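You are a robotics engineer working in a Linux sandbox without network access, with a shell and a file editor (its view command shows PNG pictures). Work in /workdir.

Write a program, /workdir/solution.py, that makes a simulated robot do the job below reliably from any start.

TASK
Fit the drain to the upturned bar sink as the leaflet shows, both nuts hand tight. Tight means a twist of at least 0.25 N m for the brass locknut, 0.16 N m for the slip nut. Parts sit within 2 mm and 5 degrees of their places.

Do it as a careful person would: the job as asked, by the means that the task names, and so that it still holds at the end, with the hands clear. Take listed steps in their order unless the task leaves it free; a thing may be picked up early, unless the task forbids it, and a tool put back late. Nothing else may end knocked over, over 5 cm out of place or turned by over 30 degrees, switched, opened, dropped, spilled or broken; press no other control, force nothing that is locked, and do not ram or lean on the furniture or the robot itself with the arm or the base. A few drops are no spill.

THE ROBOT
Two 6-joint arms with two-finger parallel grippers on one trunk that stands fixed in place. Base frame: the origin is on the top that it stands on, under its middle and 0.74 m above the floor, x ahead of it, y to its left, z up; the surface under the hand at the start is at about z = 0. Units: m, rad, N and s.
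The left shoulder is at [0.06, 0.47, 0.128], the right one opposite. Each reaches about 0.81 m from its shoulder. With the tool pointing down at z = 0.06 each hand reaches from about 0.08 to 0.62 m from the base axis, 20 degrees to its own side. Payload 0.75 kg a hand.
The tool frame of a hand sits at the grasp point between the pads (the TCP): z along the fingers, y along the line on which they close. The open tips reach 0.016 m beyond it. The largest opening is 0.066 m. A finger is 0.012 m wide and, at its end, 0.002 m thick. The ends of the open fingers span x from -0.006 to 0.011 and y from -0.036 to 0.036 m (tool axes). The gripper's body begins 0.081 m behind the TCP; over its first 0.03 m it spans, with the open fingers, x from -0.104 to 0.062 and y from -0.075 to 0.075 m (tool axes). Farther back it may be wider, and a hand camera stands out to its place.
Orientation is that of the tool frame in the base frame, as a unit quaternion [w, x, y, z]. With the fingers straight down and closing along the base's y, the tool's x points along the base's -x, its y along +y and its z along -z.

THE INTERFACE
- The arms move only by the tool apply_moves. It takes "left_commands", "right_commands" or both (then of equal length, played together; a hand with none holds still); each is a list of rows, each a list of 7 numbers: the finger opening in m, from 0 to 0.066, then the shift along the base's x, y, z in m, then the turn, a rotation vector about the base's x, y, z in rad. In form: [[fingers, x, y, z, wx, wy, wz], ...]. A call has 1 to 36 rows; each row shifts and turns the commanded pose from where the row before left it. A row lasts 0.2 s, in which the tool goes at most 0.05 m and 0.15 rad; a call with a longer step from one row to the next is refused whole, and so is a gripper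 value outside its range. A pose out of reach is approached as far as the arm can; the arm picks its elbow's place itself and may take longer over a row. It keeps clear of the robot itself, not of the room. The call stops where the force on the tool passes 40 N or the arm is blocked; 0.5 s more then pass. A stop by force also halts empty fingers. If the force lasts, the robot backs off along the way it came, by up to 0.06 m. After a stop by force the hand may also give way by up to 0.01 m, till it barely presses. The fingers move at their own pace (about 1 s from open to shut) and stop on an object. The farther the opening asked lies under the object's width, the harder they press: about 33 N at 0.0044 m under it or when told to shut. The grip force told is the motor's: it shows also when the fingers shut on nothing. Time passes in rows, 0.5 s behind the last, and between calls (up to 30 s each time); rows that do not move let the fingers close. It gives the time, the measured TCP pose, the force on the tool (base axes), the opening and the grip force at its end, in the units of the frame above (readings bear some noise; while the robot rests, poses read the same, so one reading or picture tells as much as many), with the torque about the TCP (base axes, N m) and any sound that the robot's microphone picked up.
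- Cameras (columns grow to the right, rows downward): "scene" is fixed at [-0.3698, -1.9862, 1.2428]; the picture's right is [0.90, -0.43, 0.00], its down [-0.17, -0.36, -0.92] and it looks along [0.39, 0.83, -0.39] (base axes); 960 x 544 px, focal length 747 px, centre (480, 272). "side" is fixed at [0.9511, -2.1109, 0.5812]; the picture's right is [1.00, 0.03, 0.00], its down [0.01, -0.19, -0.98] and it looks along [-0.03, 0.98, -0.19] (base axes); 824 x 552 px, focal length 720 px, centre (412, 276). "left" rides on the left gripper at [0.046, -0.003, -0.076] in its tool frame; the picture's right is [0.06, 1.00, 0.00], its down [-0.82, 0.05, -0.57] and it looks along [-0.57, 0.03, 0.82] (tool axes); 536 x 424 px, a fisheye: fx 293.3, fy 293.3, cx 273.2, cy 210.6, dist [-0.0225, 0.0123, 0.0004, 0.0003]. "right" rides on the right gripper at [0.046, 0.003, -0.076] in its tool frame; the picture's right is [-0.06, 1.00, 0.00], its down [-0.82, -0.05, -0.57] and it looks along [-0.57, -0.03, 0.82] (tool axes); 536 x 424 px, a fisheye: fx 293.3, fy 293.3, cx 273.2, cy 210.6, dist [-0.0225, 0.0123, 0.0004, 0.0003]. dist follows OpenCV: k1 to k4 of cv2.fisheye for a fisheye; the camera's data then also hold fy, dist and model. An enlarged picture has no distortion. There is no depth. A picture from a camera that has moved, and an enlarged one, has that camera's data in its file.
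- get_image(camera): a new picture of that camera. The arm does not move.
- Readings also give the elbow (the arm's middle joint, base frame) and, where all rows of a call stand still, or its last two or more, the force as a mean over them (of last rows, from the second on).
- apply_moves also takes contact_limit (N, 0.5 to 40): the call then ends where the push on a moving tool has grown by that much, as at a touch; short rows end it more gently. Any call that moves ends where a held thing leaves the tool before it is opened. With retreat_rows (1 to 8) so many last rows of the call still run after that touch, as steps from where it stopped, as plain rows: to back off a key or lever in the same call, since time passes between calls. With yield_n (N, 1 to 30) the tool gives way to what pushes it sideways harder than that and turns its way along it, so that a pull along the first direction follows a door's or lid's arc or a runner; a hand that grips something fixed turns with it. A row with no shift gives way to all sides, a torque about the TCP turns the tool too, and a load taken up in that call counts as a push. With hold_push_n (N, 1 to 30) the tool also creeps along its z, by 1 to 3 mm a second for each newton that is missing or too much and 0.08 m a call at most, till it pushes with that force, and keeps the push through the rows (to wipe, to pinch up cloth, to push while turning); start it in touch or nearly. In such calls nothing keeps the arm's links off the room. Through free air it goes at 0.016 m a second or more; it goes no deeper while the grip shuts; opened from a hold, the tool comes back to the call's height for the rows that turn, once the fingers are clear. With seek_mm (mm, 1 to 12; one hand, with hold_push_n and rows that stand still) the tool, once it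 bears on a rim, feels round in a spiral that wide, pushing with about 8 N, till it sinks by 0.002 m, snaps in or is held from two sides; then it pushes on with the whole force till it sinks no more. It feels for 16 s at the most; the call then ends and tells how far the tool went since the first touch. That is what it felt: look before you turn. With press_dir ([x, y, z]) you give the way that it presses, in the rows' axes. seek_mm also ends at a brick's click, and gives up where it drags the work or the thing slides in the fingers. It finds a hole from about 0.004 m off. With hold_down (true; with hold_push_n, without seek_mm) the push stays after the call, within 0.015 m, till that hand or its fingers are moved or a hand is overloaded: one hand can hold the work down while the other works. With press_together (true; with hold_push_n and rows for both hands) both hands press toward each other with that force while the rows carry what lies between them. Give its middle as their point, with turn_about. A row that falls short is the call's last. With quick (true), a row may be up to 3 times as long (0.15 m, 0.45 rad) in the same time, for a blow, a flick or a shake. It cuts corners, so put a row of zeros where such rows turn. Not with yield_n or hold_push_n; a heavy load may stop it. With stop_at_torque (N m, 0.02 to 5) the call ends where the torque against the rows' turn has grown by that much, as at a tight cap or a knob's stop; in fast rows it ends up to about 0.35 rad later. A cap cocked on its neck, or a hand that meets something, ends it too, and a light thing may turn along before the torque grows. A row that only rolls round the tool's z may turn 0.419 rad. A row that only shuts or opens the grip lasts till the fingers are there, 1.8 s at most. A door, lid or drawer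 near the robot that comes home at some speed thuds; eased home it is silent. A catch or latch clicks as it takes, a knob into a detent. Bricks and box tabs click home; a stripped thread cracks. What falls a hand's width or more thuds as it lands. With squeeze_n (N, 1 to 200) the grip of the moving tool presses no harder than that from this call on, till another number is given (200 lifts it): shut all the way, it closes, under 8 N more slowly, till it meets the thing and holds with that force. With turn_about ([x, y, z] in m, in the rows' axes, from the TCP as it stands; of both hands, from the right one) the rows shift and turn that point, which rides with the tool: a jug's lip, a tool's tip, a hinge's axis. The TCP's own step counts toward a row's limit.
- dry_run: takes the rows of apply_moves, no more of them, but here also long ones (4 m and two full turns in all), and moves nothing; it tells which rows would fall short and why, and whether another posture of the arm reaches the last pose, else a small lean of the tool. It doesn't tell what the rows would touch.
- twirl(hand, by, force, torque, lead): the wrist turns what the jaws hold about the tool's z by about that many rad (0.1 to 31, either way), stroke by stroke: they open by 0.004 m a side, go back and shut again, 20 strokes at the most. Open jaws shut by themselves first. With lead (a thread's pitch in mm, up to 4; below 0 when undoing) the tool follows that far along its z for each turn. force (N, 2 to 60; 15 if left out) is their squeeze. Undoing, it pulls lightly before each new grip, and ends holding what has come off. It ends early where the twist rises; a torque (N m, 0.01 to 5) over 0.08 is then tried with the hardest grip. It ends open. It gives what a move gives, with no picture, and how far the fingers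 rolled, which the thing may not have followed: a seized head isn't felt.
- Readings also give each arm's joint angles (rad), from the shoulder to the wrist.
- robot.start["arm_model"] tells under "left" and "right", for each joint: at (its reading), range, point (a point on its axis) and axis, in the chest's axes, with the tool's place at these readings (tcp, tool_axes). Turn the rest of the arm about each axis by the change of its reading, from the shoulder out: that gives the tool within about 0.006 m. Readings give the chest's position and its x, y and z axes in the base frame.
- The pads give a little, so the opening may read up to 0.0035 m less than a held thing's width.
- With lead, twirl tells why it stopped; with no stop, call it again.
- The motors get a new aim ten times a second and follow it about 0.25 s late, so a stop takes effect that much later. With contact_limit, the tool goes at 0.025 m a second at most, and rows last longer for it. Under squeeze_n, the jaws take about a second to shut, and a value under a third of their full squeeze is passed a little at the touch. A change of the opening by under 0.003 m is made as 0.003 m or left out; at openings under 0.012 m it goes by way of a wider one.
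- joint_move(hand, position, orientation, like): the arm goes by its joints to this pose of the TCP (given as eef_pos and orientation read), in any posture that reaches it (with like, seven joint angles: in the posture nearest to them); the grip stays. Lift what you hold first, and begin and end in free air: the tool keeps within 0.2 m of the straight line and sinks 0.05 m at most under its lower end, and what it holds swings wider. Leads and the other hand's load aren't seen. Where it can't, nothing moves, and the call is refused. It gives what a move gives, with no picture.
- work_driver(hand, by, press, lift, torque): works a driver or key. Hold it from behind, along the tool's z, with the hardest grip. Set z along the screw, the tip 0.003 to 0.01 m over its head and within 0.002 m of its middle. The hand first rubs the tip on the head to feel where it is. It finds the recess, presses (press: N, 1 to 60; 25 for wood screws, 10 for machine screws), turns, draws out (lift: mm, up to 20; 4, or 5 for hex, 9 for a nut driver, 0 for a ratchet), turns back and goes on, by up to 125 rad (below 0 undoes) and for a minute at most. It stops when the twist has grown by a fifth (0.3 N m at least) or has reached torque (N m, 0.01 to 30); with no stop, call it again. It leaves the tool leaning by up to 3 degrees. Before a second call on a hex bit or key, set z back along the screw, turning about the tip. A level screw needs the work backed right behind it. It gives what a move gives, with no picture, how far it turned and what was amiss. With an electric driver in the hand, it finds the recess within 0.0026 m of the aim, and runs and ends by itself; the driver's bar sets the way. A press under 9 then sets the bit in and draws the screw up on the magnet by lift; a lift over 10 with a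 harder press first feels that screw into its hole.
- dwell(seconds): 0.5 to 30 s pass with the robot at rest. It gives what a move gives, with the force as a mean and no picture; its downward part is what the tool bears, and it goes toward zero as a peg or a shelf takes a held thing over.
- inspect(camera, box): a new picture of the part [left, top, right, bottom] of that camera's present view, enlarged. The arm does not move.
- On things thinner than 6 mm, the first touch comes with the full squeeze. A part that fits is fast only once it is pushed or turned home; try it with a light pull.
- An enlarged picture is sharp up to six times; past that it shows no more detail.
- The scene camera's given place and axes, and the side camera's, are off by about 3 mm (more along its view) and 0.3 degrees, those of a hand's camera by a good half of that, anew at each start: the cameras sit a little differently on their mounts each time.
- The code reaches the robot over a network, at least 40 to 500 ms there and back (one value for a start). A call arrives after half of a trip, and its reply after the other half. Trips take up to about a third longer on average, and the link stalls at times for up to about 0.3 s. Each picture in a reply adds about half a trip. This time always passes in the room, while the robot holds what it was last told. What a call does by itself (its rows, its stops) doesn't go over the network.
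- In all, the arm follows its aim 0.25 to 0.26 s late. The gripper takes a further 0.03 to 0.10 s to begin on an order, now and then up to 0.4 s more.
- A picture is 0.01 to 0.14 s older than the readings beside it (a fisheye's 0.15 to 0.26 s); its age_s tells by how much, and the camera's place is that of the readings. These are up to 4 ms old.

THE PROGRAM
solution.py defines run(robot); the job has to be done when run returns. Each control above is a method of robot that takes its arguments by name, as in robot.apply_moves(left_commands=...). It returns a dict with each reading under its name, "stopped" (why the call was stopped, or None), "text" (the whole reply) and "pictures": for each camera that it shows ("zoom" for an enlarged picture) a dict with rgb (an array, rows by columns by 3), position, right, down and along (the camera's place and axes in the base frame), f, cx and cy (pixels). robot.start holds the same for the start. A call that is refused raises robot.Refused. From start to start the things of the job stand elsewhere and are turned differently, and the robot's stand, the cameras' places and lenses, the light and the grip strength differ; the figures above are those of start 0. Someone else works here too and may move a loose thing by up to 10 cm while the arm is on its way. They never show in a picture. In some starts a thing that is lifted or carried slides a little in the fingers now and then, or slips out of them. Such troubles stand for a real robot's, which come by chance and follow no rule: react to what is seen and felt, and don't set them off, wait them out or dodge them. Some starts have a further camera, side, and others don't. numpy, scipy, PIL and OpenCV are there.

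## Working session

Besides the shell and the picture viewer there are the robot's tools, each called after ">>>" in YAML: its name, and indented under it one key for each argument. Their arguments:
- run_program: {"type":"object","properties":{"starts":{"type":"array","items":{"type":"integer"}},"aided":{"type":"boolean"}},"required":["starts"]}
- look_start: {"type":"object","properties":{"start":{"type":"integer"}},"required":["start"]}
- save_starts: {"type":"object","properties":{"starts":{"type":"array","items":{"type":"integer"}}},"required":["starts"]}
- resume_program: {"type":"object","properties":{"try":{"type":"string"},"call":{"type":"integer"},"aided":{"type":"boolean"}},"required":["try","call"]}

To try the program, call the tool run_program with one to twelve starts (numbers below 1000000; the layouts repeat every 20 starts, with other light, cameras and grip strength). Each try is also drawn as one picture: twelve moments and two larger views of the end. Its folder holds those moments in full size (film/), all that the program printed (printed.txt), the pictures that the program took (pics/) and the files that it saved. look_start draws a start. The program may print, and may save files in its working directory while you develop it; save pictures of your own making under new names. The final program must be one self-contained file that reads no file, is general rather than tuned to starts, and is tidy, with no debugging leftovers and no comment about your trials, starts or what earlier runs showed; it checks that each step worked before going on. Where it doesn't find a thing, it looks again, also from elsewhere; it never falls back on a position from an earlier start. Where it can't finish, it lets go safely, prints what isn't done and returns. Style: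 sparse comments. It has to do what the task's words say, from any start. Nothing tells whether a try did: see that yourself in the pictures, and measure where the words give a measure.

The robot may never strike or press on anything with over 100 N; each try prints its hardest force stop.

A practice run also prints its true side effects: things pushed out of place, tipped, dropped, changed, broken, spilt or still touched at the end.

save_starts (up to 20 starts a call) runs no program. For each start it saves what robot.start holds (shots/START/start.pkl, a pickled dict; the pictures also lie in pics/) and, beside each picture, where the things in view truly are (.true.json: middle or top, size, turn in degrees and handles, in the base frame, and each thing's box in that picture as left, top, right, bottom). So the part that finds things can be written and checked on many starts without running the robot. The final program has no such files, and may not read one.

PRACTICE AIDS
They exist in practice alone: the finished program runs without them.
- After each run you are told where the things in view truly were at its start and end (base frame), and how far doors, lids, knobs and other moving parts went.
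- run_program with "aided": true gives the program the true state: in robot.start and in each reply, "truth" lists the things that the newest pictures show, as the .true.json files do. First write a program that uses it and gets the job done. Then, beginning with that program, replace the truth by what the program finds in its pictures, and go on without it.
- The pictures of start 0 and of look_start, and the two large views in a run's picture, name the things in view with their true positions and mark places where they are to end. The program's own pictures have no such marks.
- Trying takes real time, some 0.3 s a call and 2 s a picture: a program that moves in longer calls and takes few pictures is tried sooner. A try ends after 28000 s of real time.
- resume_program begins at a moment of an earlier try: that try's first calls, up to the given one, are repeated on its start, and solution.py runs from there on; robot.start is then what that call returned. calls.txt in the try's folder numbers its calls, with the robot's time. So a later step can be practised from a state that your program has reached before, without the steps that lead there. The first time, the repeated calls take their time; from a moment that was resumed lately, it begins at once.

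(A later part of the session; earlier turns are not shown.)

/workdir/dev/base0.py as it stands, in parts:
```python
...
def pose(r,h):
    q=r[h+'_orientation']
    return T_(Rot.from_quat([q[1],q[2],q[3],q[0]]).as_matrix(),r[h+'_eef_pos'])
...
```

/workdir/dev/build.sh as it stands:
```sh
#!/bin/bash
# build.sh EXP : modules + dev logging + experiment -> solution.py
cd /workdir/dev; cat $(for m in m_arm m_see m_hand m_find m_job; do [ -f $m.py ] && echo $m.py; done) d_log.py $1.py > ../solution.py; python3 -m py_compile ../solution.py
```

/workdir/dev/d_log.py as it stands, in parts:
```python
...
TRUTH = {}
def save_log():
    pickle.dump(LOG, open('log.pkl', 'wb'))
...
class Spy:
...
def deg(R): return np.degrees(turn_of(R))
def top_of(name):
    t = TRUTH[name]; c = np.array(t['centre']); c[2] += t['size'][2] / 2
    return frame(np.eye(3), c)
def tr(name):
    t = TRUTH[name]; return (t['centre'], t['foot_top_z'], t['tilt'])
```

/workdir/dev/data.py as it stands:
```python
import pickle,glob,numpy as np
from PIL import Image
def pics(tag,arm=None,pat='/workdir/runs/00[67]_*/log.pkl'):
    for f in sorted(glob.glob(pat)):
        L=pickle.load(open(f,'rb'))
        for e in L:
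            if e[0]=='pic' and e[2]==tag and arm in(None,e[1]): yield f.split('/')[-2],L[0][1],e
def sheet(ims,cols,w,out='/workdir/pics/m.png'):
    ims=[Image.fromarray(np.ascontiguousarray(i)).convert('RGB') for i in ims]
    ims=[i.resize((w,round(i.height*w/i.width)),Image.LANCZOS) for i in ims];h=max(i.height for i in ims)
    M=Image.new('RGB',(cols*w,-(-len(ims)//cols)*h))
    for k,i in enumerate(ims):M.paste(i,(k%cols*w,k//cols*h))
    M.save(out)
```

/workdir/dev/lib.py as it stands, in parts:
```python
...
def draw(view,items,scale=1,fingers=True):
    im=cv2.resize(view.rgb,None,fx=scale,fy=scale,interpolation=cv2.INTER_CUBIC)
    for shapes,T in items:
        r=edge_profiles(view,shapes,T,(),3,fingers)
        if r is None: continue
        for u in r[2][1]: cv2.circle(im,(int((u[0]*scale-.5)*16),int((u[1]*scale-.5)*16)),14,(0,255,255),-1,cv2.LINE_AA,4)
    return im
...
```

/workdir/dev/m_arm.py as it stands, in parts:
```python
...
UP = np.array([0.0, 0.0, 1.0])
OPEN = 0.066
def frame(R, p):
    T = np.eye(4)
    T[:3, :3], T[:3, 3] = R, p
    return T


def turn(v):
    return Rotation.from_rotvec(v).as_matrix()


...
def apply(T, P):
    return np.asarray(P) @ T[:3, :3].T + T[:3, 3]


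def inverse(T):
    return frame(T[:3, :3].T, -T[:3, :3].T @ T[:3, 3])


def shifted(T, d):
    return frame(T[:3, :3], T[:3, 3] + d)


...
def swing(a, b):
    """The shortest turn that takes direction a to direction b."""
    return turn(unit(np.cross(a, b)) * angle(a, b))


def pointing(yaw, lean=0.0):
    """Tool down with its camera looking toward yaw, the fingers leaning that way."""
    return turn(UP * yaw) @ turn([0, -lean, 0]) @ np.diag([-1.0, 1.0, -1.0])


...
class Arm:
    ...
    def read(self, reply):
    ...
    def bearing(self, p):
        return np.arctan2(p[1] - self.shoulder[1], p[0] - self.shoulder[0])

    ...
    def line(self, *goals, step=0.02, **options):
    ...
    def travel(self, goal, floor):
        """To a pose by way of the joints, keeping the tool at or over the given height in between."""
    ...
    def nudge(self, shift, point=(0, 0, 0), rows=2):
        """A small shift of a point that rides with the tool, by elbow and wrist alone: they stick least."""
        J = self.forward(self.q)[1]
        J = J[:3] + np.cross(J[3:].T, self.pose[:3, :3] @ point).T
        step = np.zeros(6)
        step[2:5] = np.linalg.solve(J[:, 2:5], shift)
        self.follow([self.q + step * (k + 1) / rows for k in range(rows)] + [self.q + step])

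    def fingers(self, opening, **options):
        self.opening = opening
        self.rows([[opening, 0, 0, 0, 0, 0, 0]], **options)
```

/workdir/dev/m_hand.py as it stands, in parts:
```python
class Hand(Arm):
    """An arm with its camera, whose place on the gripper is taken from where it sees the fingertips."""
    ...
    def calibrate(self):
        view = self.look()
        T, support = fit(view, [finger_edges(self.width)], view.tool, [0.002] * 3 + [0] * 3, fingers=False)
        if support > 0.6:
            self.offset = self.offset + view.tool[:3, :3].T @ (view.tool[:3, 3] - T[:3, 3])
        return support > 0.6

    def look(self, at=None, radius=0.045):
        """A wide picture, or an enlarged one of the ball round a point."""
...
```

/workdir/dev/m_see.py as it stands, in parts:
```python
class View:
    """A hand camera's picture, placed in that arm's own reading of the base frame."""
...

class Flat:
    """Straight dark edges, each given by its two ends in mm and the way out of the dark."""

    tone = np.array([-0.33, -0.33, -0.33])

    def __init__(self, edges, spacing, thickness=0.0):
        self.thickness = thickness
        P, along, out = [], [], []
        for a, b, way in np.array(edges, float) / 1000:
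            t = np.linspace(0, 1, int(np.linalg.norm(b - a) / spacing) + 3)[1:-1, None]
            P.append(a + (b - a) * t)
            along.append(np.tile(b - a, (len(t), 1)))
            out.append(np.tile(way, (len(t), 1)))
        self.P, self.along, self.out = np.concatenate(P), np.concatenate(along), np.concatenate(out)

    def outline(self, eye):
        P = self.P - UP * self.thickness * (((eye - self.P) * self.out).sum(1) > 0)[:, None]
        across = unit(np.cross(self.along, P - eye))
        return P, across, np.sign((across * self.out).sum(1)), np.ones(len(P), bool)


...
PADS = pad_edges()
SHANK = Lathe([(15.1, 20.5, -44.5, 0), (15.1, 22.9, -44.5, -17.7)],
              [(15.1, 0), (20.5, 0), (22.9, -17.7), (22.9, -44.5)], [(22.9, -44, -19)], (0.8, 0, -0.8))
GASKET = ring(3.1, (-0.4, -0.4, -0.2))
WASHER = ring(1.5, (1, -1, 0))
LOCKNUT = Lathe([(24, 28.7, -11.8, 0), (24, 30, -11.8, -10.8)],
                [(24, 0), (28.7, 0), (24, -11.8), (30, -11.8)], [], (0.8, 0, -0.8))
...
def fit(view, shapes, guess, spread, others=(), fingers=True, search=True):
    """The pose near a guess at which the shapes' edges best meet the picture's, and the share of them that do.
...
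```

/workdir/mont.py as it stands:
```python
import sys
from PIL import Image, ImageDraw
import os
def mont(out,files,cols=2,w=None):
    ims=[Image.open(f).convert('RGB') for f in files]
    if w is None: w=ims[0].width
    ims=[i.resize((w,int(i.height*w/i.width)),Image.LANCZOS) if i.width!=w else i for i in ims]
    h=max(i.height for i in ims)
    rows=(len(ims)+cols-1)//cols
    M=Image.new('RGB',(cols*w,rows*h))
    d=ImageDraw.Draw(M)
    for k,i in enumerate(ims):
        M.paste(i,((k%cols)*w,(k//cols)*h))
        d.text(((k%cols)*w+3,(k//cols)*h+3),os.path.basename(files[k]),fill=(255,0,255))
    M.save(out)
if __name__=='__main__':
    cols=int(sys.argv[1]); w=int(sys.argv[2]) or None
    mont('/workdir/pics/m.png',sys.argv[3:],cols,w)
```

>>> run_program:
  starts: [0]
  aided: true

```text
start 0: the program ran to its end; ended at 112 s after 119 calls; force stops 1, the hardest at 45 N; side effects: none; picture: runs/011_start0/film.png
truly, at the start (base frame, m): drain gasket middle [0.285, -0.182, 0.023], turned -87.0 degrees; friction washer middle [0.289, -0.278, 0.022], turned -87.0 degrees; flanged tailpiece middle [0.46, -0.223, 0.058], turned -87.0 degrees; brass locknut middle [0.4, -0.145, 0.019], turned 95.0 degrees; slip nut middle [0.434, -0.305, 0.022], turned -133.0 degrees; drain parts board middle [0.37, -0.227, 0.01], turned -87.0 degrees; sink drain leaflet middle [0.628, -0.242, 0.133], turned -90.0 degrees
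truly, at the end (base frame, m): drain gasket middle [0.279, -0.186, 0.023], turned -81.0 degrees; friction washer middle [0.41, -0.423, 0.002], turned -119.0 degrees; flanged tailpiece middle [0.459, -0.222, 0.058], turned -87.0 degrees; brass locknut middle [0.397, -0.146, 0.019], turned 96.0 degrees; slip nut middle [0.434, -0.304, 0.022], turned -132.0 degrees; drain parts board middle [0.369, -0.228, 0.01], turned -86.0 degrees; sink drain leaflet middle [0.628, -0.242, 0.133], turned -90.0 degrees; double breaker middle [0.402, -0.408, -0.299], turned -90.0 degrees; plug-on breaker middle [0.402, -0.338, -0.299], turned -90.0 degrees; plug-on breaker middle [0.287, -0.428, -0.299], turned -90.0 degrees; plug-on breaker middle [0.287, -0.374, -0.299], turned -90.0 degrees; plug-on breaker middle [0.287, -0.32, -0.299], turned -90.0 degrees; plug-on breaker middle [0.287, -0.266, -0.299], turned -90.0 degrees; plug-on breaker middle [0.402, -0.212, -0.299], turned -90.0 degrees
True [-1.1 -1.3  1.5]
gasket
  aim [-1.3  3.8 55.1] [-2.6 -1.3 -0.1] 0.87
  aim [ 1.9 -3.  30.9] [ 0.2  0.8 -0.1] 0.86
  aim [-1.   0.5 15. ] [ 0.2 -0.3  0.1] 0.87
  down [ 0.7 -1.8  3. ]
  held [ 2.8  1.8 14.3] [2.8 5.7] 0.23 w 0.0407 f 1.8
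  held [ 1.9  3.5 14.2] [2.6 4.8] 0.15 w 0.0216 f 0.0
  held [ 3.4  2.5 15.1] [7.4 5.4] 0.18 w 0.0029 f 0.2
  held [ 2.9  2.9 15.9] [4.8 5.2] 0.15 w 0.0 f 26.4
  held [ 3.3  2.8 16. ] [5.  5.2] 0.01 w 0.0 f 26.1
  z 47.5 [-0.1  0.5  4.2]
  z 42.1 [0.1 1.4 4.3]
  z 38.2 [1.1 1.4 4.6]
  z 31.8 [ 1.2 -0.4  3.8]
  z 27.8 [ 1.7 -0.5  4.8]
  z 23.0 [ 1.1 -0.2  4.7]
  z 18.1 [0.8 0.9 4.4]
  z 15.9 [-0.9  0.9 24.3]
  z 16.0 [-0.5 -0.2  3.5]
  aim [-5.8 -1.1 51.9] [ 0.4  0.8 -0.1] 0.02
  aim [ 2.4  4.2 28.2] [-0.   0.1  0.4] 0.02
  aim [ 1.6  4.  11.7] [-0.3 -0.4 -0.3] 0.03
([0.281, -0.182, 0.023], [0.02, 0.025], 0)
  down [-0.4  2.8  6.8] [-8.4 -1.  38.7]
  held [ 1.6  4.1 15.6] [ 1.5 -3.7] 0.03 w 0.0651 f 0.1
  held [ 2.2  1.1 14.6] [2.9 1.9] 0.04 w 0.0477 f 4.1
  held [ 2.4  1.7 15.2] [-0.2  1. ] 0.01 w 0.0229 f 0.0
([0.281, -0.182, 0.023], [0.02, 0.025], 0)
washer
  aim [ 0.4  2.5 56.6] [-2.  -1.   0.1] 0.91
  aim [-0.7 -1.9 28. ] [ 0.2 -0.3  0.2] 0.9
  aim [ 1.7 -1.3 19.1] [-0.2  0.4 -0.2] 0.89
  down [0.3 0.7 1.3]
  held [ 1.7 -0.5  9.9] [0.3 0.6] 0.87 w 0.0592 f 2.3
  held [ 1.1 -0.3  9.5] [0.9 0.4] 0.88 w 0.059 f 1.7
  held [ 0.9 -0.4  9.5] [1.  0.4] 0.87 w 0.0588 f 5.6
  held [ 1.4 -0.5  9.5] [0.9 0.4] 0.85 w 0.058 f 17.4
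  held [ 1.5 -0.3 10.4] [0.6 0.3] 0.88 w 0.0584 f 6.8
  z 45.0 [0.6 0.2 3.5]
  z 39.5 [2.  0.6 4.5]
  z 35.5 [1.6 0.2 4. ]
  z 30.5 [2.4 0.2 4.3]
  z 25.0 [ 2.2 -0.8  3.8]
  z 19.7 [1.  0.6 3.3]
  z 17.0 [-1.7 -0.7 13.2]
  z 16.8 [-4.4 -2.2 27. ]
  aim [-0.7  4.6 55.1] [-2.2  0.9 -0.1] 0.9
  aim [-0.7 -1.8 25.3] [-0.1 -0.3  0. ] 0.9
  aim [ 0.9 -0.7 13.4] [-0.1  0.1  0.2] 0.88
([0.41, -0.422, 0.002], [0.0, 0.003], 0)
  down [-0.4  0.2  5.6] [-1.8  0.2 21.8]
  held [ 0.8 -0.2 14.4] [0.  0.3] 0.87 w 0.0657 f 0.0
  held [ 1.2 -0.6 14.5] [-0.  0.] 0.86 w 0.0588 f 5.3
  held [ 0.9 -0.4 14.1] [ 0.4 -0.1] 0.88 w 0.0586 f 3.4
([0.41, -0.424, 0.044], [0.042, 0.045], 1)
```

```bash
cd /workdir/dev && cat >> lib.py <<'EOF'
import pickle
def load(run):
    import glob
    return pickle.load(open(glob.glob(f'/workdir/runs/{run}*/log.pkl')[0],'rb'))
def view_of(L,n):
    e=L[n];return View(e[1],e[2],e[3],e[4])
def fits(L):
    return [(i,e) for i,e in enumerate(L) if e[0]=='fit']
def label(im,t):
    im=np.ascontiguousarray(im);cv2.putText(im,t,(5,28),0,.9,(0,0,0),4);cv2.putText(im,t,(5,28),0,.9,(255,0,255),2);return im
def show_fit(L,i,scale=1):
    e=L[i];v=view_of(L,e[7])
    return label(draw(v,[([globals()[n] for n in e[1] if n],e[5])] if e[1][0] else [],scale),f'{i} {e[1][0]} {e[6]:.2f}')
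EOF
cat > sf.py <<'EOF'
from lib import *
# sf.py RUN [list|i j k|a:b]
L=load(sys.argv[1]);F=fits(L)
if len(sys.argv)<3:
    print([(i,e[1][0],round(e[6],2)) for i,e in F]);sys.exit()
idx=[]
for a in sys.argv[2:]:
    if ':' in a: lo,hi=map(int,a.split(':'));idx+=[i for i,e in F if lo<=i<=hi]
    else: idx.append(int(a))
c=min(len(idx),4 if len(idx)<=12 else 5)
sheet([show_fit(L,i) if L[i][0]=='fit' else label(view_of(L,i).rgb.copy(),str(i)) for i in idx],c,min(536,1700//c))
EOF
python3 sf.py 011; python3 sf.py 011 0:50; grep -n -i "stop" ../runs/011_start0/calls.txt | head
```

```text
[(4, None, 0.99), (10, 'GASKET', 0.85), (13, 'GASKET', 0.87), (18, 'GASKET', 0.86), (24, 'GASKET', 0.87), (29, 'GASKET', 0.23), (33, 'GASKET', 0.15), (38, 'GASKET', 0.18), (43, 'GASKET', 0.15), (52, 'GASKET', 0.01), (68, 'GASKET', 0.05), (71, 'GASKET', 0.02), (77, 'GASKET', 0.02), (82, 'GASKET', 0.03), (86, 'GASKET', 0.03), (90, 'GASKET', 0.04), (94, 'GASKET', 0.01), (102, 'WASHER', 0.83), (105, 'WASHER', 0.91), (111, 'WASHER', 0.9), (116, 'WASHER', 0.89), (121, 'WASHER', 0.87), (125, 'WASHER', 0.88), (130, 'WASHER', 0.87), (135, 'WASHER', 0.85), (143, 'WASHER', 0.88), (158, 'WASHER', 0.92), (161, 'WASHER', 0.9), (166, 'WASHER', 0.9), (171, 'WASHER', 0.88), (175, 'WASHER', 0.87), (179, 'WASHER', 0.86), (183, 'WASHER', 0.88)]
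```

View /workdir/pics/m.png

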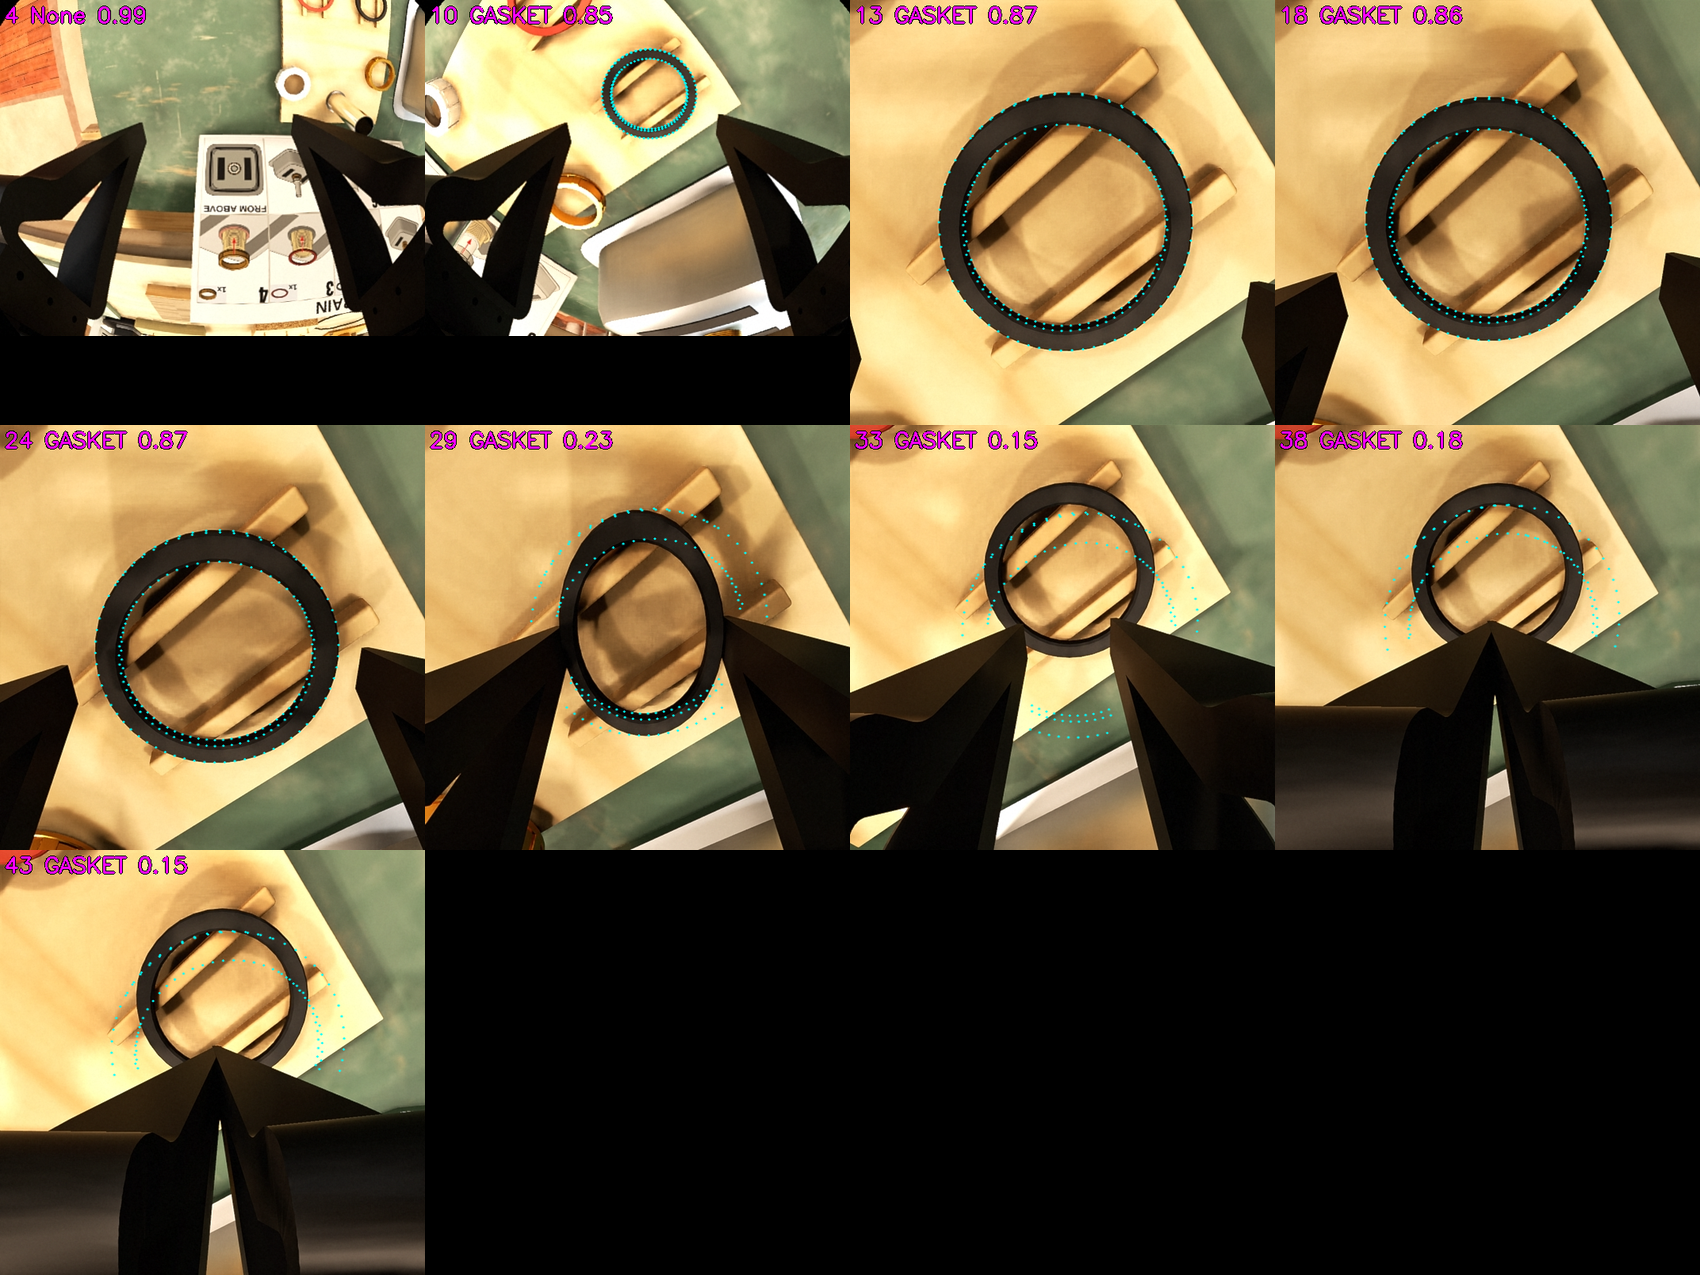

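```bash
cd /workdir/dev && cat > sc.py <<'EOF'
from lib import *
L=load(sys.argv[1]);lo,hi=int(sys.argv[2]),int(sys.argv[3]);n=0
for i,e in enumerate(L):
    if e[0]=='call': n+=1
    if lo<=i<=hi and e[0]=='call' and 'time_s' in e[3] and e[1] not in('inspect','get_image'):
        k,r=e[2],e[3];h='left' if 'left_commands' in k or k.get('hand')=='left' else 'right'
        rows=np.array(k.get(h+'_commands',[[0]*7]))
        print(i,n,e[1][:5],h[0],len(rows),rows[-1,0],rows[:,1:4].sum(0)*1e3,np.degrees(rows[:,4:].sum(0)),'->',np.array(r[h+'_eef_pos'])*1e3,r[h+'_force'],r[h+'_wrist_torque'],r[h+'_gripper_width'],r[h+'_finger_force'],r['stopped'] or '',{a:b for a,b in k.items() if 'commands' not in a} or '')
EOF
python3 sc.py 011 50 66; python3 sc.py 011 143 156;  python3 sc.py 011 171 183
```

```text
53 32 apply r 2 0.0 [ -2.68  -0.47 -14.05] [-0.33  1.86  0.  ] -> [ 332.2 -418.9   47.5] [-0.1, 0.5, 4.2] [-0.04, 0.14, 0.01] 0.0 25.7  
54 33 apply r 2 0.0 [-0.13 -0.02 -4.98] [0. 0. 0.] -> [ 331.9 -419.1   42.1] [0.1, 1.4, 4.3] [-0.02, 0.2, 0.0] 0.0 26.2  
55 34 apply r 2 0.0 [-0.13 -0.02 -4.98] [0. 0. 0.] -> [ 331.7 -420.1   38.2] [1.1, 1.4, 4.6] [-0.05, 0.19, -0.01] 0.0 25.7  
56 35 apply r 2 0.0 [-0.15 -0.02 -4.98] [0. 0. 0.] -> [ 331.4 -420.2   31.7] [1.2, -0.4, 3.8] [-0.02, 0.12, 0.01] 0.0 25.8  
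57 36 apply r 2 0.0 [-0.12 -0.02 -4.99] [0. 0. 0.] -> [ 331.  -420.2   27.8] [1.7, -0.5, 4.8] [-0.05, 0.17, 0.04] 0.0 25.3  
58 37 apply r 2 0.0 [-0.14 -0.02 -4.99] [0. 0. 0.] -> [ 330.6 -420.5   23. ] [1.1, -0.2, 4.7] [-0.05, 0.19, 0.03] 0.0 25.9  
59 38 apply r 2 0.0 [-0.14 -0.02 -5.  ] [0. 0. 0.] -> [ 330.5 -420.5   18.1] [0.8, 0.9, 4.4] [-0.03, 0.19, 0.02] 0.0 25.8  
60 39 apply r 2 0.0 [-0.14 -0.02 -4.99] [0. 0. 0.] -> [ 329.8 -420.5   15.9] [-0.9, 0.9, 24.3] [-0.16, 0.54, 0.02] 0.0 26.2  
61 40 apply r 2 0.0 [-0.19 -0.03 -5.  ] [0. 0. 0.] -> [ 329.8 -420.5   16.1] [-0.5, -0.2, 3.5] [-0.04, -0.09, 0.04] 0.0 26.2 stopped in row 2 (right hand): the force on the tool passed its limit at 45 N (the readings are from after the stop); the commanded pose is now the measured one 
62 41 apply r 1 0.066 [0. 0. 0.] [0. 0. 0.] -> [ 331.1 -421.    17.7] [-0.2, -0.5, 0.5] [0.0, -0.09, 0.08] 0.0657 0.0  
63 42 apply r 3 0.066 [ 2.58  0.5  55.62] [ 0.21 -1.1   0.01] -> [ 330.4 -420.6   63.4] [0.3, -0.7, -6.5] [0.0, -0.17, 0.04] 0.0657 0.0  
64 43 apply r 4 0.066 [-7.15  2.76 -7.08] [-4.66 -4.54  0.11] -> [ 329.2 -416.6   70.9] [0.2, -1.3, 4.1] [-0.04, 0.14, -0.05] 0.0657 0.0  
65 44 apply r 1 0.066 [-1.03 -1.87 -3.24] [-0.01  0.27 -0.07] -> [ 328.9 -417.4   67. ] [0.9, 1.5, 3.7] [-0.03, 0.19, -0.05] 0.0657 0.1  
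144 91 apply r 2 0.0 [-2.74 -0.39 -7.22] [-0.05  0.34 -0.  ] -> [ 410.9 -419.9   45. ] [0.6, 0.2, 3.5] [0.03, 0.06, 0.0] 0.0584 6.6  
145 92 apply r 2 0.0 [-0.06 -0.01 -4.97] [-0. -0. -0.] -> [ 410.1 -420.6   39.5] [2.0, 0.6, 4.5] [-0.01, 0.17, 0.02] 0.0584 6.9  
146 93 apply r 2 0.0 [-0.05 -0.01 -4.98] [-0. -0. -0.] -> [ 410.5 -420.5   35.5] [1.6, 0.2, 4.0] [0.0, 0.17, 0.0] 0.0584 7.0  
147 94 apply r 2 0.0 [-0.06 -0.01 -4.98] [0. 0. 0.] -> [ 410.2 -420.4   30.5] [2.4, 0.2, 4.3] [-0.03, 0.18, -0.05] 0.0584 6.8  
148 95 apply r 2 0.0 [-0.06 -0.01 -4.98] [0. 0. 0.] -> [ 411.1 -420.4   25. ] [2.2, -0.8, 3.8] [-0.03, 0.18, 0.0] 0.0584 6.7  
149 96 apply r 2 0.0 [-0.06 -0.01 -4.97] [0. 0. 0.] -> [ 410.5 -420.7   19.8] [1.0, 0.6, 3.3] [-0.07, 0.18, -0.03] 0.0584 6.9  
150 97 apply r 2 0.0 [-0.05 -0.01 -4.97] [-0. -0. -0.] -> [ 411.  -420.4   17. ] [-1.7, -0.7, 13.2] [0.28, 0.31, 0.16] 0.0584 6.8  
151 98 apply r 2 0.0 [-0.08 -0.01 -4.96] [-0. -0.  0.] -> [ 411.1 -420.4   16.8] [-4.4, -2.2, 27.0] [0.64, 0.63, 0.22] 0.0584 6.7  
152 99 apply r 1 0.066 [0. 0. 0.] [0. 0. 0.] -> [ 411.8 -423.7   16.9] [-4.4, -4.7, 26.7] [0.69, 0.68, 0.29] 0.0653 0.1  
153 100 apply r 3 0.066 [ 6.14  0.92 63.65] [ 0.33 -2.21  0.03] -> [ 411.4 -421.7   58.9] [-0.9, 0.0, -5.4] [-0.04, -0.13, 0.03] 0.0659 0.0  
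154 101 apply r 3 0.066 [-3.7  -3.92 -0.5 ] [-0.41  0.83 -0.26] -> [ 412.1 -423.9   75. ] [1.6, 0.5, 4.7] [0.01, 0.18, -0.02] 0.0659 0.1  
155 102 apply r 1 0.066 [ 2.54  1.72 -0.45] [-0.24 -0.11  0.34] -> [ 411.4 -424.    70.9] [-3.7, -1.1, 1.9] [0.04, 0.2, 0.0] 0.0659 0.0  
172 111 apply r 3 0.066 [ -4.16  -0.17 -29.95] [-0.04  2.01 -0.15] -> [ 411.2 -422.1   16.3] [-1.8, 0.2, 21.8] [-0.77, 0.43, -0.19] 0.0657 0.0  
176 113 apply r 1 0.0 [0. 0. 0.] [0. 0. 0.] -> [ 411.9 -424.4   16.3] [-5.5, -1.6, 18.2] [-0.27, 0.14, -0.07] 0.0588 5.3  {'squeeze_n': 5}
180 115 apply r 7 0.0 [ 5.85  0.26 63.72] [ 0.13 -2.23 -0.04] -> [ 411.5 -423.2   58.2] [0.2, -0.6, -6.0] [0.07, -0.16, 0.01] 0.0586 3.4  
```

```bash
cd /workdir/dev
python3 - <<'EOF'
s=open('m_see.py').read()
s=s.replace('''class Flat:''','''class Oval:
    """A soft ring squashed to a width along its y."""

    def __init__(self, shape, width):
        squash = min(1.0, width / 2 / shape.radius)
        self.shape, self.tone, self.scale = shape, shape.tone, np.array([1 + 0.3 * (1 - squash), squash, 1])

    def hides(self, eye, P, **options):
        return self.shape.hides(eye / self.scale, P / self.scale, **options)

    def outline(self, eye):
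        P, *rest = self.shape.outline(eye / self.scale)
        return P * self.scale, *rest


class Flat:''')
open('m_see.py','w').write(s)
EOF
cat > e5.py <<'EOF'


def grasp_pose(T, yaw, lean, dip, inset):
    R = swing(UP, T[:3, 2]) @ pointing(yaw, lean)
    x = 0.003 + 0.002 * lean
    z = 0.016 - (dip - inset - (0.0083 - x) * np.sin(lean)) / np.cos(lean)
    return frame(R, T[:3, 3] - T[:3, 2] * inset - R @ [x, 0, z])

def aim(h, shape, T, yaw, lean, dip, inset):
    for k, gap in enumerate((0.05, 0.02, 0.006)):
        G = shifted(grasp_pose(T, yaw, lean, dip, inset), T[:3, 2] * (gap + dip))
        h.travel(G, 0.16) if k == 0 else h.line(G)
        if k == 0:
            T, s = fit(h.look(), [shape], T, [.008] * 2 + [.004, .05, .05, 0])
        T, s = fit(h.look(T[:3, 3]), [shape], T, [.003] * 3 + [.04, .04, 0])
        G = grasp_pose(T, yaw, lean, dip, inset); E = G[:3, 3] - h.pose[:3, 3]
        print('  aim', E * 1e3, deg(G[:3, :3] @ h.pose[:3, :3].T), round(s, 2))
    for k in range(5):
        h.line(shifted(G, T[:3, 2] * max(0, (h.pose[:3, 3] - G[:3, 3]) @ T[:3, 2] - 0.005)), step=0.003)
        print('  down', (G[:3, 3] - h.pose[:3, 3]) * 1e3, h.force)
        if (h.pose[:3, 3] - G[:3, 3]) @ T[:3, 2] < 0.001: break
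    return T

def held(h, shape, H):
    if shape is GASKET: shape = Oval(shape, h.width)
    T, s = fit(h.look(apply(h.pose, [0, 0, .012])), [shape], h.pose @ H, [.002] * 3 + [.05, .05, 0])
    H = inverse(h.pose) @ T
    print('  held', H[:3, 3] * 1e3, np.degrees(np.arcsin(H[:2, 2])), round(s, 2), 'w', h.width, 'f', h.grip)
    return H

def over(h, S, H, height):
    T = h.pose @ H
    R = swing(T[:3, 2], S[:3, 2]) @ h.pose[:3, :3]
    return frame(R, apply(S, UP * height) - R @ H[:3, 3])

def both(h, shape, S, H):
    if shape is GASKET: shape = Oval(shape, h.width)
    v = h.look(apply(S, [0, 0, -0.015]), 0.06)
    T, s = fit(v, [shape], h.pose @ H, [.001] * 3 + [.03, .03, 0], [(SHANK, S)])
    S, s2 = fit(v, [PADS, SHANK], S, [.002] * 3 + [.015] * 3, [(shape, T)])
    H = inverse(h.pose) @ T; E = inverse(S) @ T
    print('  rel', E[:3, 3] * 1e3, np.degrees(E[:2, 2]), round(s, 2), round(s2, 2), 'H', H[:3, 3] * 1e3, 'S', S[:3, 3] * 1e3, h.force)
    return S, H, E

def run(robot):
    robot = Spy(robot)
    R = Hand(robot, 'right'); L = Hand(robot, 'left')
    print(R.calibrate(), R.offset * 1e3)
    p = np.array([0.3, 0.47, 0.28]); L.travel(frame(pointing(0), p), 0.28)
    S = top_of('sink'); yawS = R.bearing(S[:3, 3])
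    lean = next(l for l in np.arange(0, 1, 0.05) if np.linalg.norm(S[:3, 3] + UP * 0.04 - 0.2 * pointing(yawS, l)[:, 2] - R.shoulder) < 0.578)
    print('lean', np.degrees(lean))
    for name, shape in (('gasket', GASKET), ('washer', WASHER), ('locknut', LOCKNUT)):
        T = top_of(name); yaw = np.radians(TRUTH['board']['yaw'] + 90) if name != 'locknut' else 0.3
        print(name)
        dip, inset = (0.007, 0.001) if name != 'locknut' else (0.0095, 0.004)
        T = aim(R, shape, T, yaw, lean, dip, inset)
        T = frame(swing(UP, T[:3, 2]) @ turn(UP * yaw), T[:3, 3])
        H = inverse(R.pose) @ T
        if name == 'gasket': R.fingers(0.057, squeeze_n=200)
        else: R.fingers(0.0, squeeze_n=10)
        H = held(R, shape, H)
        R.line(shifted(R.pose, UP * 0.05)); H = held(R, shape, H)
        G = frame(pointing(yawS, lean), S[:3, 3] + UP * 0.04)
        R.travel(G, 0.2); H = held(R, shape, H)
        S, s = fit(R.look(), [PADS, SHANK], S, [.008] * 3 + [.05] * 3, [(shape, R.pose @ H)]); print('  sink', S[:3, 3] * 1e3, deg(S[:3, :3]), s)
        S, H, E = both(R, shape, S, H)
        for z in (0.02, 0.012, 0.006, 0, -0.006, -0.012, -0.018, -0.024, -0.03, -0.036):
            if name == 'locknut' and z < -0.017: break
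            R.line(over(R, S, H, z - shape.foot), step=0.003)
            S, H, E = both(R, shape, S, H)
            for _ in range(3):
                if z > 0.007 or np.hypot(*E[:2, 3]) < 0.0007: break
                R.nudge(-S[:3, :2] @ E[:2, 3], H[:3, 3]); print('   nudge', end='')
                S, H, E = both(R, shape, S, H)
        R.fingers(OPEN); T = R.pose @ H
        R.line(shifted(R.pose, UP * (0.17 - R.pose[2, 3]))); R.look(S[:3, 3], 0.06); print(tr(name), tr('sink'))
    save_log()
EOF
./build.sh e5
```

```text
(no output)
```

>>> run_program:
  starts: [0,13]
  aided: true

```text
start 0: the program crashed; ended at 2 s after 2 calls; force stops 0; side effects: none; picture: runs/012_start0/film.png
truly, at the start (base frame, m): drain gasket middle [0.285, -0.182, 0.023], turned -87.0 degrees; friction washer middle [0.289, -0.278, 0.022], turned -87.0 degrees; flanged tailpiece middle [0.46, -0.223, 0.058], turned -87.0 degrees; brass locknut middle [0.4, -0.145, 0.019], turned 95.0 degrees; slip nut middle [0.434, -0.305, 0.022], turned -133.0 degrees; drain parts board middle [0.37, -0.227, 0.01], turned -87.0 degrees; sink drain leaflet middle [0.628, -0.242, 0.133], turned -90.0 degrees
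truly, at the end (base frame, m): drain gasket middle [0.285, -0.182, 0.023], turned -87.0 degrees; friction washer middle [0.289, -0.278, 0.022], turned -87.0 degrees; flanged tailpiece middle [0.46, -0.223, 0.058], turned -87.0 degrees; brass locknut middle [0.4, -0.145, 0.019], turned 95.0 degrees; slip nut middle [0.434, -0.305, 0.022], turned -133.0 degrees; drain parts board middle [0.37, -0.227, 0.01], turned -87.0 degrees; sink drain leaflet middle [0.628, -0.242, 0.133], turned -90.0 degrees
True [-1.1 -1.3  1.5]
Traceback (most recent call last):
  File "solution.py", line 615, in run
    S = top_of('sink'); yawS = R.bearing(S[:3, 3])
  File "solution.py", line 562, in top_of
    t = TRUTH[name]; c = np.array(t['centre']); c[2] += t['size'][2] / 2
        ~~~~~^^^^^^
KeyError: 'sink'

start 13: the program crashed; ended at 103 s after 80 calls; force stops 2, the hardest at 54 N; side effects: none; picture: runs/012_start13/film.png
truly, at the start (base frame, m): drain gasket middle [0.261, -0.074, 0.023], turned -86.0 degrees; friction washer middle [0.268, -0.17, 0.022], turned -86.0 degrees; flanged tailpiece middle [0.437, -0.11, 0.058], turned -86.0 degrees; brass locknut middle [0.359, -0.067, 0.019], turned -86.0 degrees; slip nut middle [0.394, -0.194, 0.022], turned 92.0 degrees; upturned bar sink middle [0.352, 0.14, 0.076], turned -90.0 degrees; drain parts board middle [0.348, -0.116, 0.01], turned -86.0 degrees; sink drain leaflet middle [0.605, -0.097, 0.133], turned -87.0 degrees
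truly, at the end (base frame, m): drain gasket middle [0.238, -0.167, 0.021], turned -171.0 degrees; friction washer middle [0.264, -0.207, 0.022], turned -78.0 degrees; flanged tailpiece middle [0.432, -0.134, 0.058], turned -82.0 degrees; brass locknut middle [0.351, -0.098, 0.019], turned -82.0 degrees; slip nut middle [0.395, -0.221, 0.022], turned 96.0 degrees; upturned bar sink middle [0.371, 0.128, 0.076], turned -90.0 degrees; drain parts board middle [0.342, -0.148, 0.01], turned -82.0 degrees; sink drain leaflet middle [0.605, -0.097, 0.133], turned -87.0 degrees
0.19 0.27 H [13.6  1.3 18.2] S [366.1 125.1 158.2] [-4.9  7.4  7. ]
  rel [11.2 -7.5 -1.8] [-2. -0.] 0.59 0.53 H [11.   2.  17.3] S [364.2 124.  157.9] [-0.7 -0.6 13.4]
   nudge  rel [11.6 -4.4 -7.5] [11.2 -3.8] 0.41 0.61 H [11.4  1.3 17.4] S [358.8 125.  156.4] [ 3.4  2.5 13.5]
   nudge  rel [ 34.7 -11.7  10.6] [ 35.3 -24.3] 0.32 0.62 H [12.4  1.6 18. ] S [359.8 124.2 156.3] [15.1 23.6 23.7]
   nudge  rel [ 13.7 -10.1  -5.1] [27.2 -9.8] 0.29 0.68 H [10.   1.2 17.4] S [361.1 121.9 155.6] [-7.8 -9.4 18.4]
  rel [ -4.1  -0.9 -40.8] [0.3 0.7] 0.62 0.58 H [12.  1. 18.] S [360.3 122.1 153.9] [2.6 1.2 2. ]
   nudge  rel [ -0.4  -1.1 -45.5] [-0.1  3.2] 0.84 0.61 H [14.8  0.8 18.8] S [360.8 122.3 155. ] [1.8 1.5 2.7]
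   nudge  rel [  3.7  -5.7 -40.8] [-0.1 -0.9] 0.77 0.48 H [15.4  0.5 18.9] S [361.5 126.9 157.2] [ 3.9 -2.8  8.7]
   nudge  rel [ 15.8   0.2 -34. ] [-38.2   7.8] 0.31 0.46 H [14.2  0.9 18.5] S [363.5 124.3 155.4] [-15.2  -6.9   0.6]
  rel [ 25.  -10.1 -40.9] [-0.   1.7] 0.88 0.44 H [14.1  1.1 18.4] S [363.4 125.  159.1] [-10.5  -8.3   7.1]
   nudge  rel [ 40.7 -12.4   2.8] [ 23.3 -17.5] 0.21 0.29 H [14.1  1.1 18.3] S [366.9 125.1 161.8] [-5.8 -5.4  0.1]
   nudge  rel [10.4 -9.1  0.7] [ 4.7 -9.5] 0.38 0.36 H [16.7  1.2 19.3] S [370.  126.  160.3] [-9.3 -8.7  1.1]
Traceback (most recent call last):
  File "solution.py", line 639, in run
    R.nudge(-S[:3, :2] @ E[:2, 3], H[:3, 3]); print('   nudge', end='')
    ~~~~~~~^^^^^^^^^^^^^^^^^^^^^^^^^^^^^^^^^
  File "solution.py", line 225, in nudge
    self.follow([self.q + step * (k + 1) / rows for k in range(rows)] + [self.q + step])
    ~~~~~~~~~~~^^^^^^^^^^^^^^^^^^^^^^^^^^^^^^^^^^^^^^^^^^^^^^^^^^^^^^^^^^^^^^^^^^^^^^^^^
  File "solution.py", line 153, in follow
    reply = self.rows(rows, **options)
  File "solution.py", line 165, in rows
    self.read(self.robot.apply_moves(**{self.name + "_commands": rows}, **options))
              ~~~~~~~~~~~~~~~~~~~~~~^^^^^^^^^^^^^^^^^^^^^^^^^^^^^^^^^^^^^^^^^^^^^^
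  File "solution.py", line 543, in g
    r = f(**k)
Refused: the rows must be a list of 1 to 36 entries
```

```bash
cd /workdir && head -45 runs/012_start13/printed.txt; ls runs/012_start13 runs/012_start13/pics | head -30
```

```text
True [-0.1  0.3 -1.1]
lean 45.836623610465864
gasket
  aim [ -3.3   3.7 -60.9] [ 3.7  2.5 -0.2] 0.74
  aim [ -0.4   0.  -28.7] [0.4 0.5 0. ] 0.58
  aim [  0.9  -1.3 -11.9] [-0.6  0.8  0.2] 0.61
  down [-0.9  1.5 -6.6] [-0.5 -0.3  2.6]
  down [-0.2  0.9 -1.2] [-1.5 -7.5  3.4]
  down [ 1.3 -1.4  0.4] [-0.1 -7.3  2.1]
  held [ 0.9 -0.4  9.4] [-46.6   0.4] 0.52 w 0.057 f 0.3
  held [ 3.8  0.  12.3] [-46.3   0.1] 0.59 w 0.0574 f 0.2
  held [ 2.4 -0.7 12.2] [-51.3  -0.2] 0.18 w 0.057 f 0.1
  sink [348.6 142.1 154.3] [ 2.2  3.2 -2.8] 0.6662098169326782
  rel [ 6.4  5.3 36.7] [0.3 6.1] 0.23 0.64 H [ 2.6  0.  12.4] S [348.3 141.2 155.1] [3.9 7.  3.5]
  rel [-2.5  2.3  2.7] [-0.3  4. ] 0.31 0.73 H [ 4.5 -0.4 13.3] S [352.1 138.8 153.9] [ 7.4 14.   0.7]
  rel [-2.6  1.1 11.6] [1. 1.] 0.2 0.72 H [ 6.8  0.1 14.4] S [352.  138.4 154.6] [ 6.8 13.3  0.9]
  rel [-0.4  1.2  8.1] [1.6 4.3] 0.24 0.71 H [ 7.4  0.4 14.7] S [352.5 137.9 155. ] [ 6.2 13.3  1.2]
   nudge  rel [ 0.9 -0.4  8.5] [3.2 7.4] 0.26 0.66 H [ 8.5  1.  15.3] S [352.5 138.  155.5] [ 6.4  9.7 -0.4]
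   nudge  rel [-1.2  0.2  7.5] [ 2.  10.6] 0.31 0.68 H [10.3  1.9 16.3] S [352.3 138.  155.2] [ 1.1  2.1 -3.9]
   nudge  rel [-0.7 -0.   9.5] [ 0.4 14.3] 0.58 0.68 H [ 8.9  2.3 15.8] S [352.2 138.4 155.1] [ 6.2 12.2  0.2]
  rel [-9.   1.3  4.9] [0.5 0.1] 0.84 0.5 H [ 8.5  2.3 15.6] S [358.  137.9 153.1] [ 5.5  8.5 -4.8]
   nudge  rel [ -1.1 -15.4 -20.8] [ 34.2 -23.6] 0.21 0.69 H [10.3  2.2 16.4] S [363.6 136.1 152.4] [ 4.7  8.5 -5.3]
   nudge  rel [ -81.9 -299.1 -133.2] [-9.  33.1] 0.0 0.08 H [10.3  2.2 16.4] S [366.5 135.2 152.4] [-3.9 -3.7  2.1]
   nudge  rel [-236.8 -402.4   -0.9] [-25.9 -13.7] 0.0 0.49 H [10.3  2.2 16.4] S [368.6 135.7 156.3] [ 6.4 -0.9  1.2]
  rel [-1.2 -0.3 -0.4] [1.5 1.8] 0.65 0.21 H [ 8.9  2.  16.2] S [371.  136.  154.5] [-6.6 -9.3  0.8]
   nudge  rel [-0.4  0.4 -1. ] [2.1 1.2] 0.56 0.21 H [ 8.3  2.1 16.1] S [370.5 136.  155.3] [-2.4 -2.8  2. ]
  rel [ 4.2  6.1 -9.5] [ 0.1 -1.3] 0.6 0.25 H [10.1  2.1 16.7] S [367.9 130.9 161. ] [4.6 0.  9.9]
   nudge  rel [3.6 4.4 5. ] [-30.3   6.1] 0.12 0.27 H [12.   1.8 17.4] S [366.5 131.6 158.2] [-5.2 11.3 10.2]
   nudge  rel [6.2 1.9 6.4] [-32.8   6. ] 0.18 0.27 H [11.9  1.2 17.6] S [365.3 128.2 158.6] [-8.5  4.7  6.4]
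   nudge  rel [5.9 0.8 5.4] [-31.9   7. ] 0.19 0.27 H [13.6  1.3 18.2] S [366.1 125.1 158.2] [-4.9  7.4  7. ]
  rel [11.2 -7.5 -1.8] [-2. -0.] 0.59 0.53 H [11.   2.  17.3] S [364.2 124.  157.9] [-0.7 -0.6 13.4]
   nudge  rel [11.6 -4.4 -7.5] [11.2 -3.8] 0.41 0.61 H [11.4  1.3 17.4] S [358.8 125.  156.4] [ 3.4  2.5 13.5]
   nudge  rel [ 34.7 -11.7  10.6] [ 35.3 -24.3] 0.32 0.62 H [12.4  1.6 18. ] S [359.8 124.2 156.3] [15.1 23.6 23.7]
   nudge  rel [ 13.7 -10.1  -5.1] [27.2 -9.8] 0.29 0.68 H [10.   1.2 17.4] S [361.1 121.9 155.6] [-7.8 -9.4 18.4]
  rel [ -4.1  -0.9 -40.8] [0.3 0.7] 0.62 0.58 H [12.  1. 18.] S [360.3 122.1 153.9] [2.6 1.2 2. ]
   nudge  rel [ -0.4  -1.1 -45.5] [-0.1  3.2] 0.84 0.61 H [14.8  0.8 18.8] S [360.8 122.3 155. ] [1.8 1.5 2.7]
   nudge  rel [  3.7  -5.7 -40.8] [-0.1 -0.9] 0.77 0.48 H [15.4  0.5 18.9] S [361.5 126.9 157.2] [ 3.9 -2.8  8.7]
   nudge  rel [ 15.8   0.2 -34. ] [-38.2   7.8] 0.31 0.46 H [14.2  0.9 18.5] S [363.5 124.3 155.4] [-15.2  -6.9   0.6]
  rel [ 25.  -10.1 -40.9] [-0.   1.7] 0.88 0.44 H [14.1  1.1 18.4] S [363.4 125.  159.1] [-10.5  -8.3   7.1]
   nudge  rel [ 40.7 -12.4   2.8] [ 23.3 -17.5] 0.21 0.29 H [14.1  1.1 18.3] S [366.9 125.1 161.8] [-5.8 -5.4  0.1]
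   nudge  rel [10.4 -9.1  0.7] [ 4.7 -9.5] 0.38 0.36 H [16.7  1.2 19.3] S [370.  126.  160.3] [-9.3 -8.7  1.1]
Traceback (most recent call last):
runs/012_start13:
calls.txt
film
film.png
pics
printed.txt
solution.py

runs/012_start13/pics:
000_left.json
000_left.png
000_right.json
000_right.png
000_scene.json
000_scene.png
000_side.json
000_side.png
001_right.json
001_right.png
005_right.json
005_right.png
006_zoom.json
006_zoom.png
008_zoom.json
008_zoom.png
010_zoom.json
010_zoom.png
016_zoom.json
016_zoom.png
018_zoom.json
```

View /workdir/runs/012_start13/film.png

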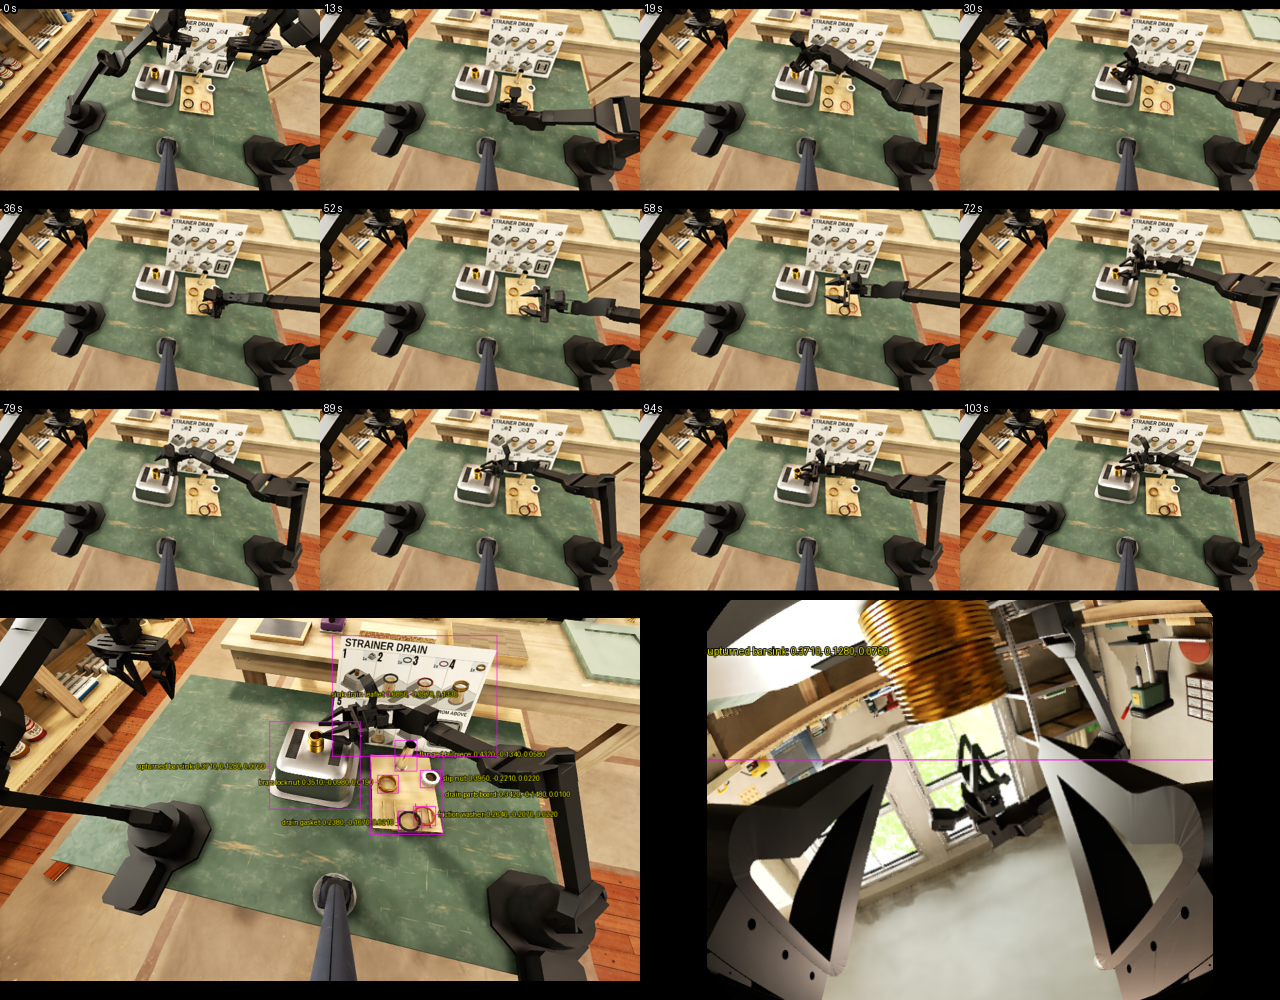

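```bash
cd /workdir && python3 mont.py 4 420 $(ls runs/012_start13/pics/*zoom.png | head -12)
```

```text
(no output)
```

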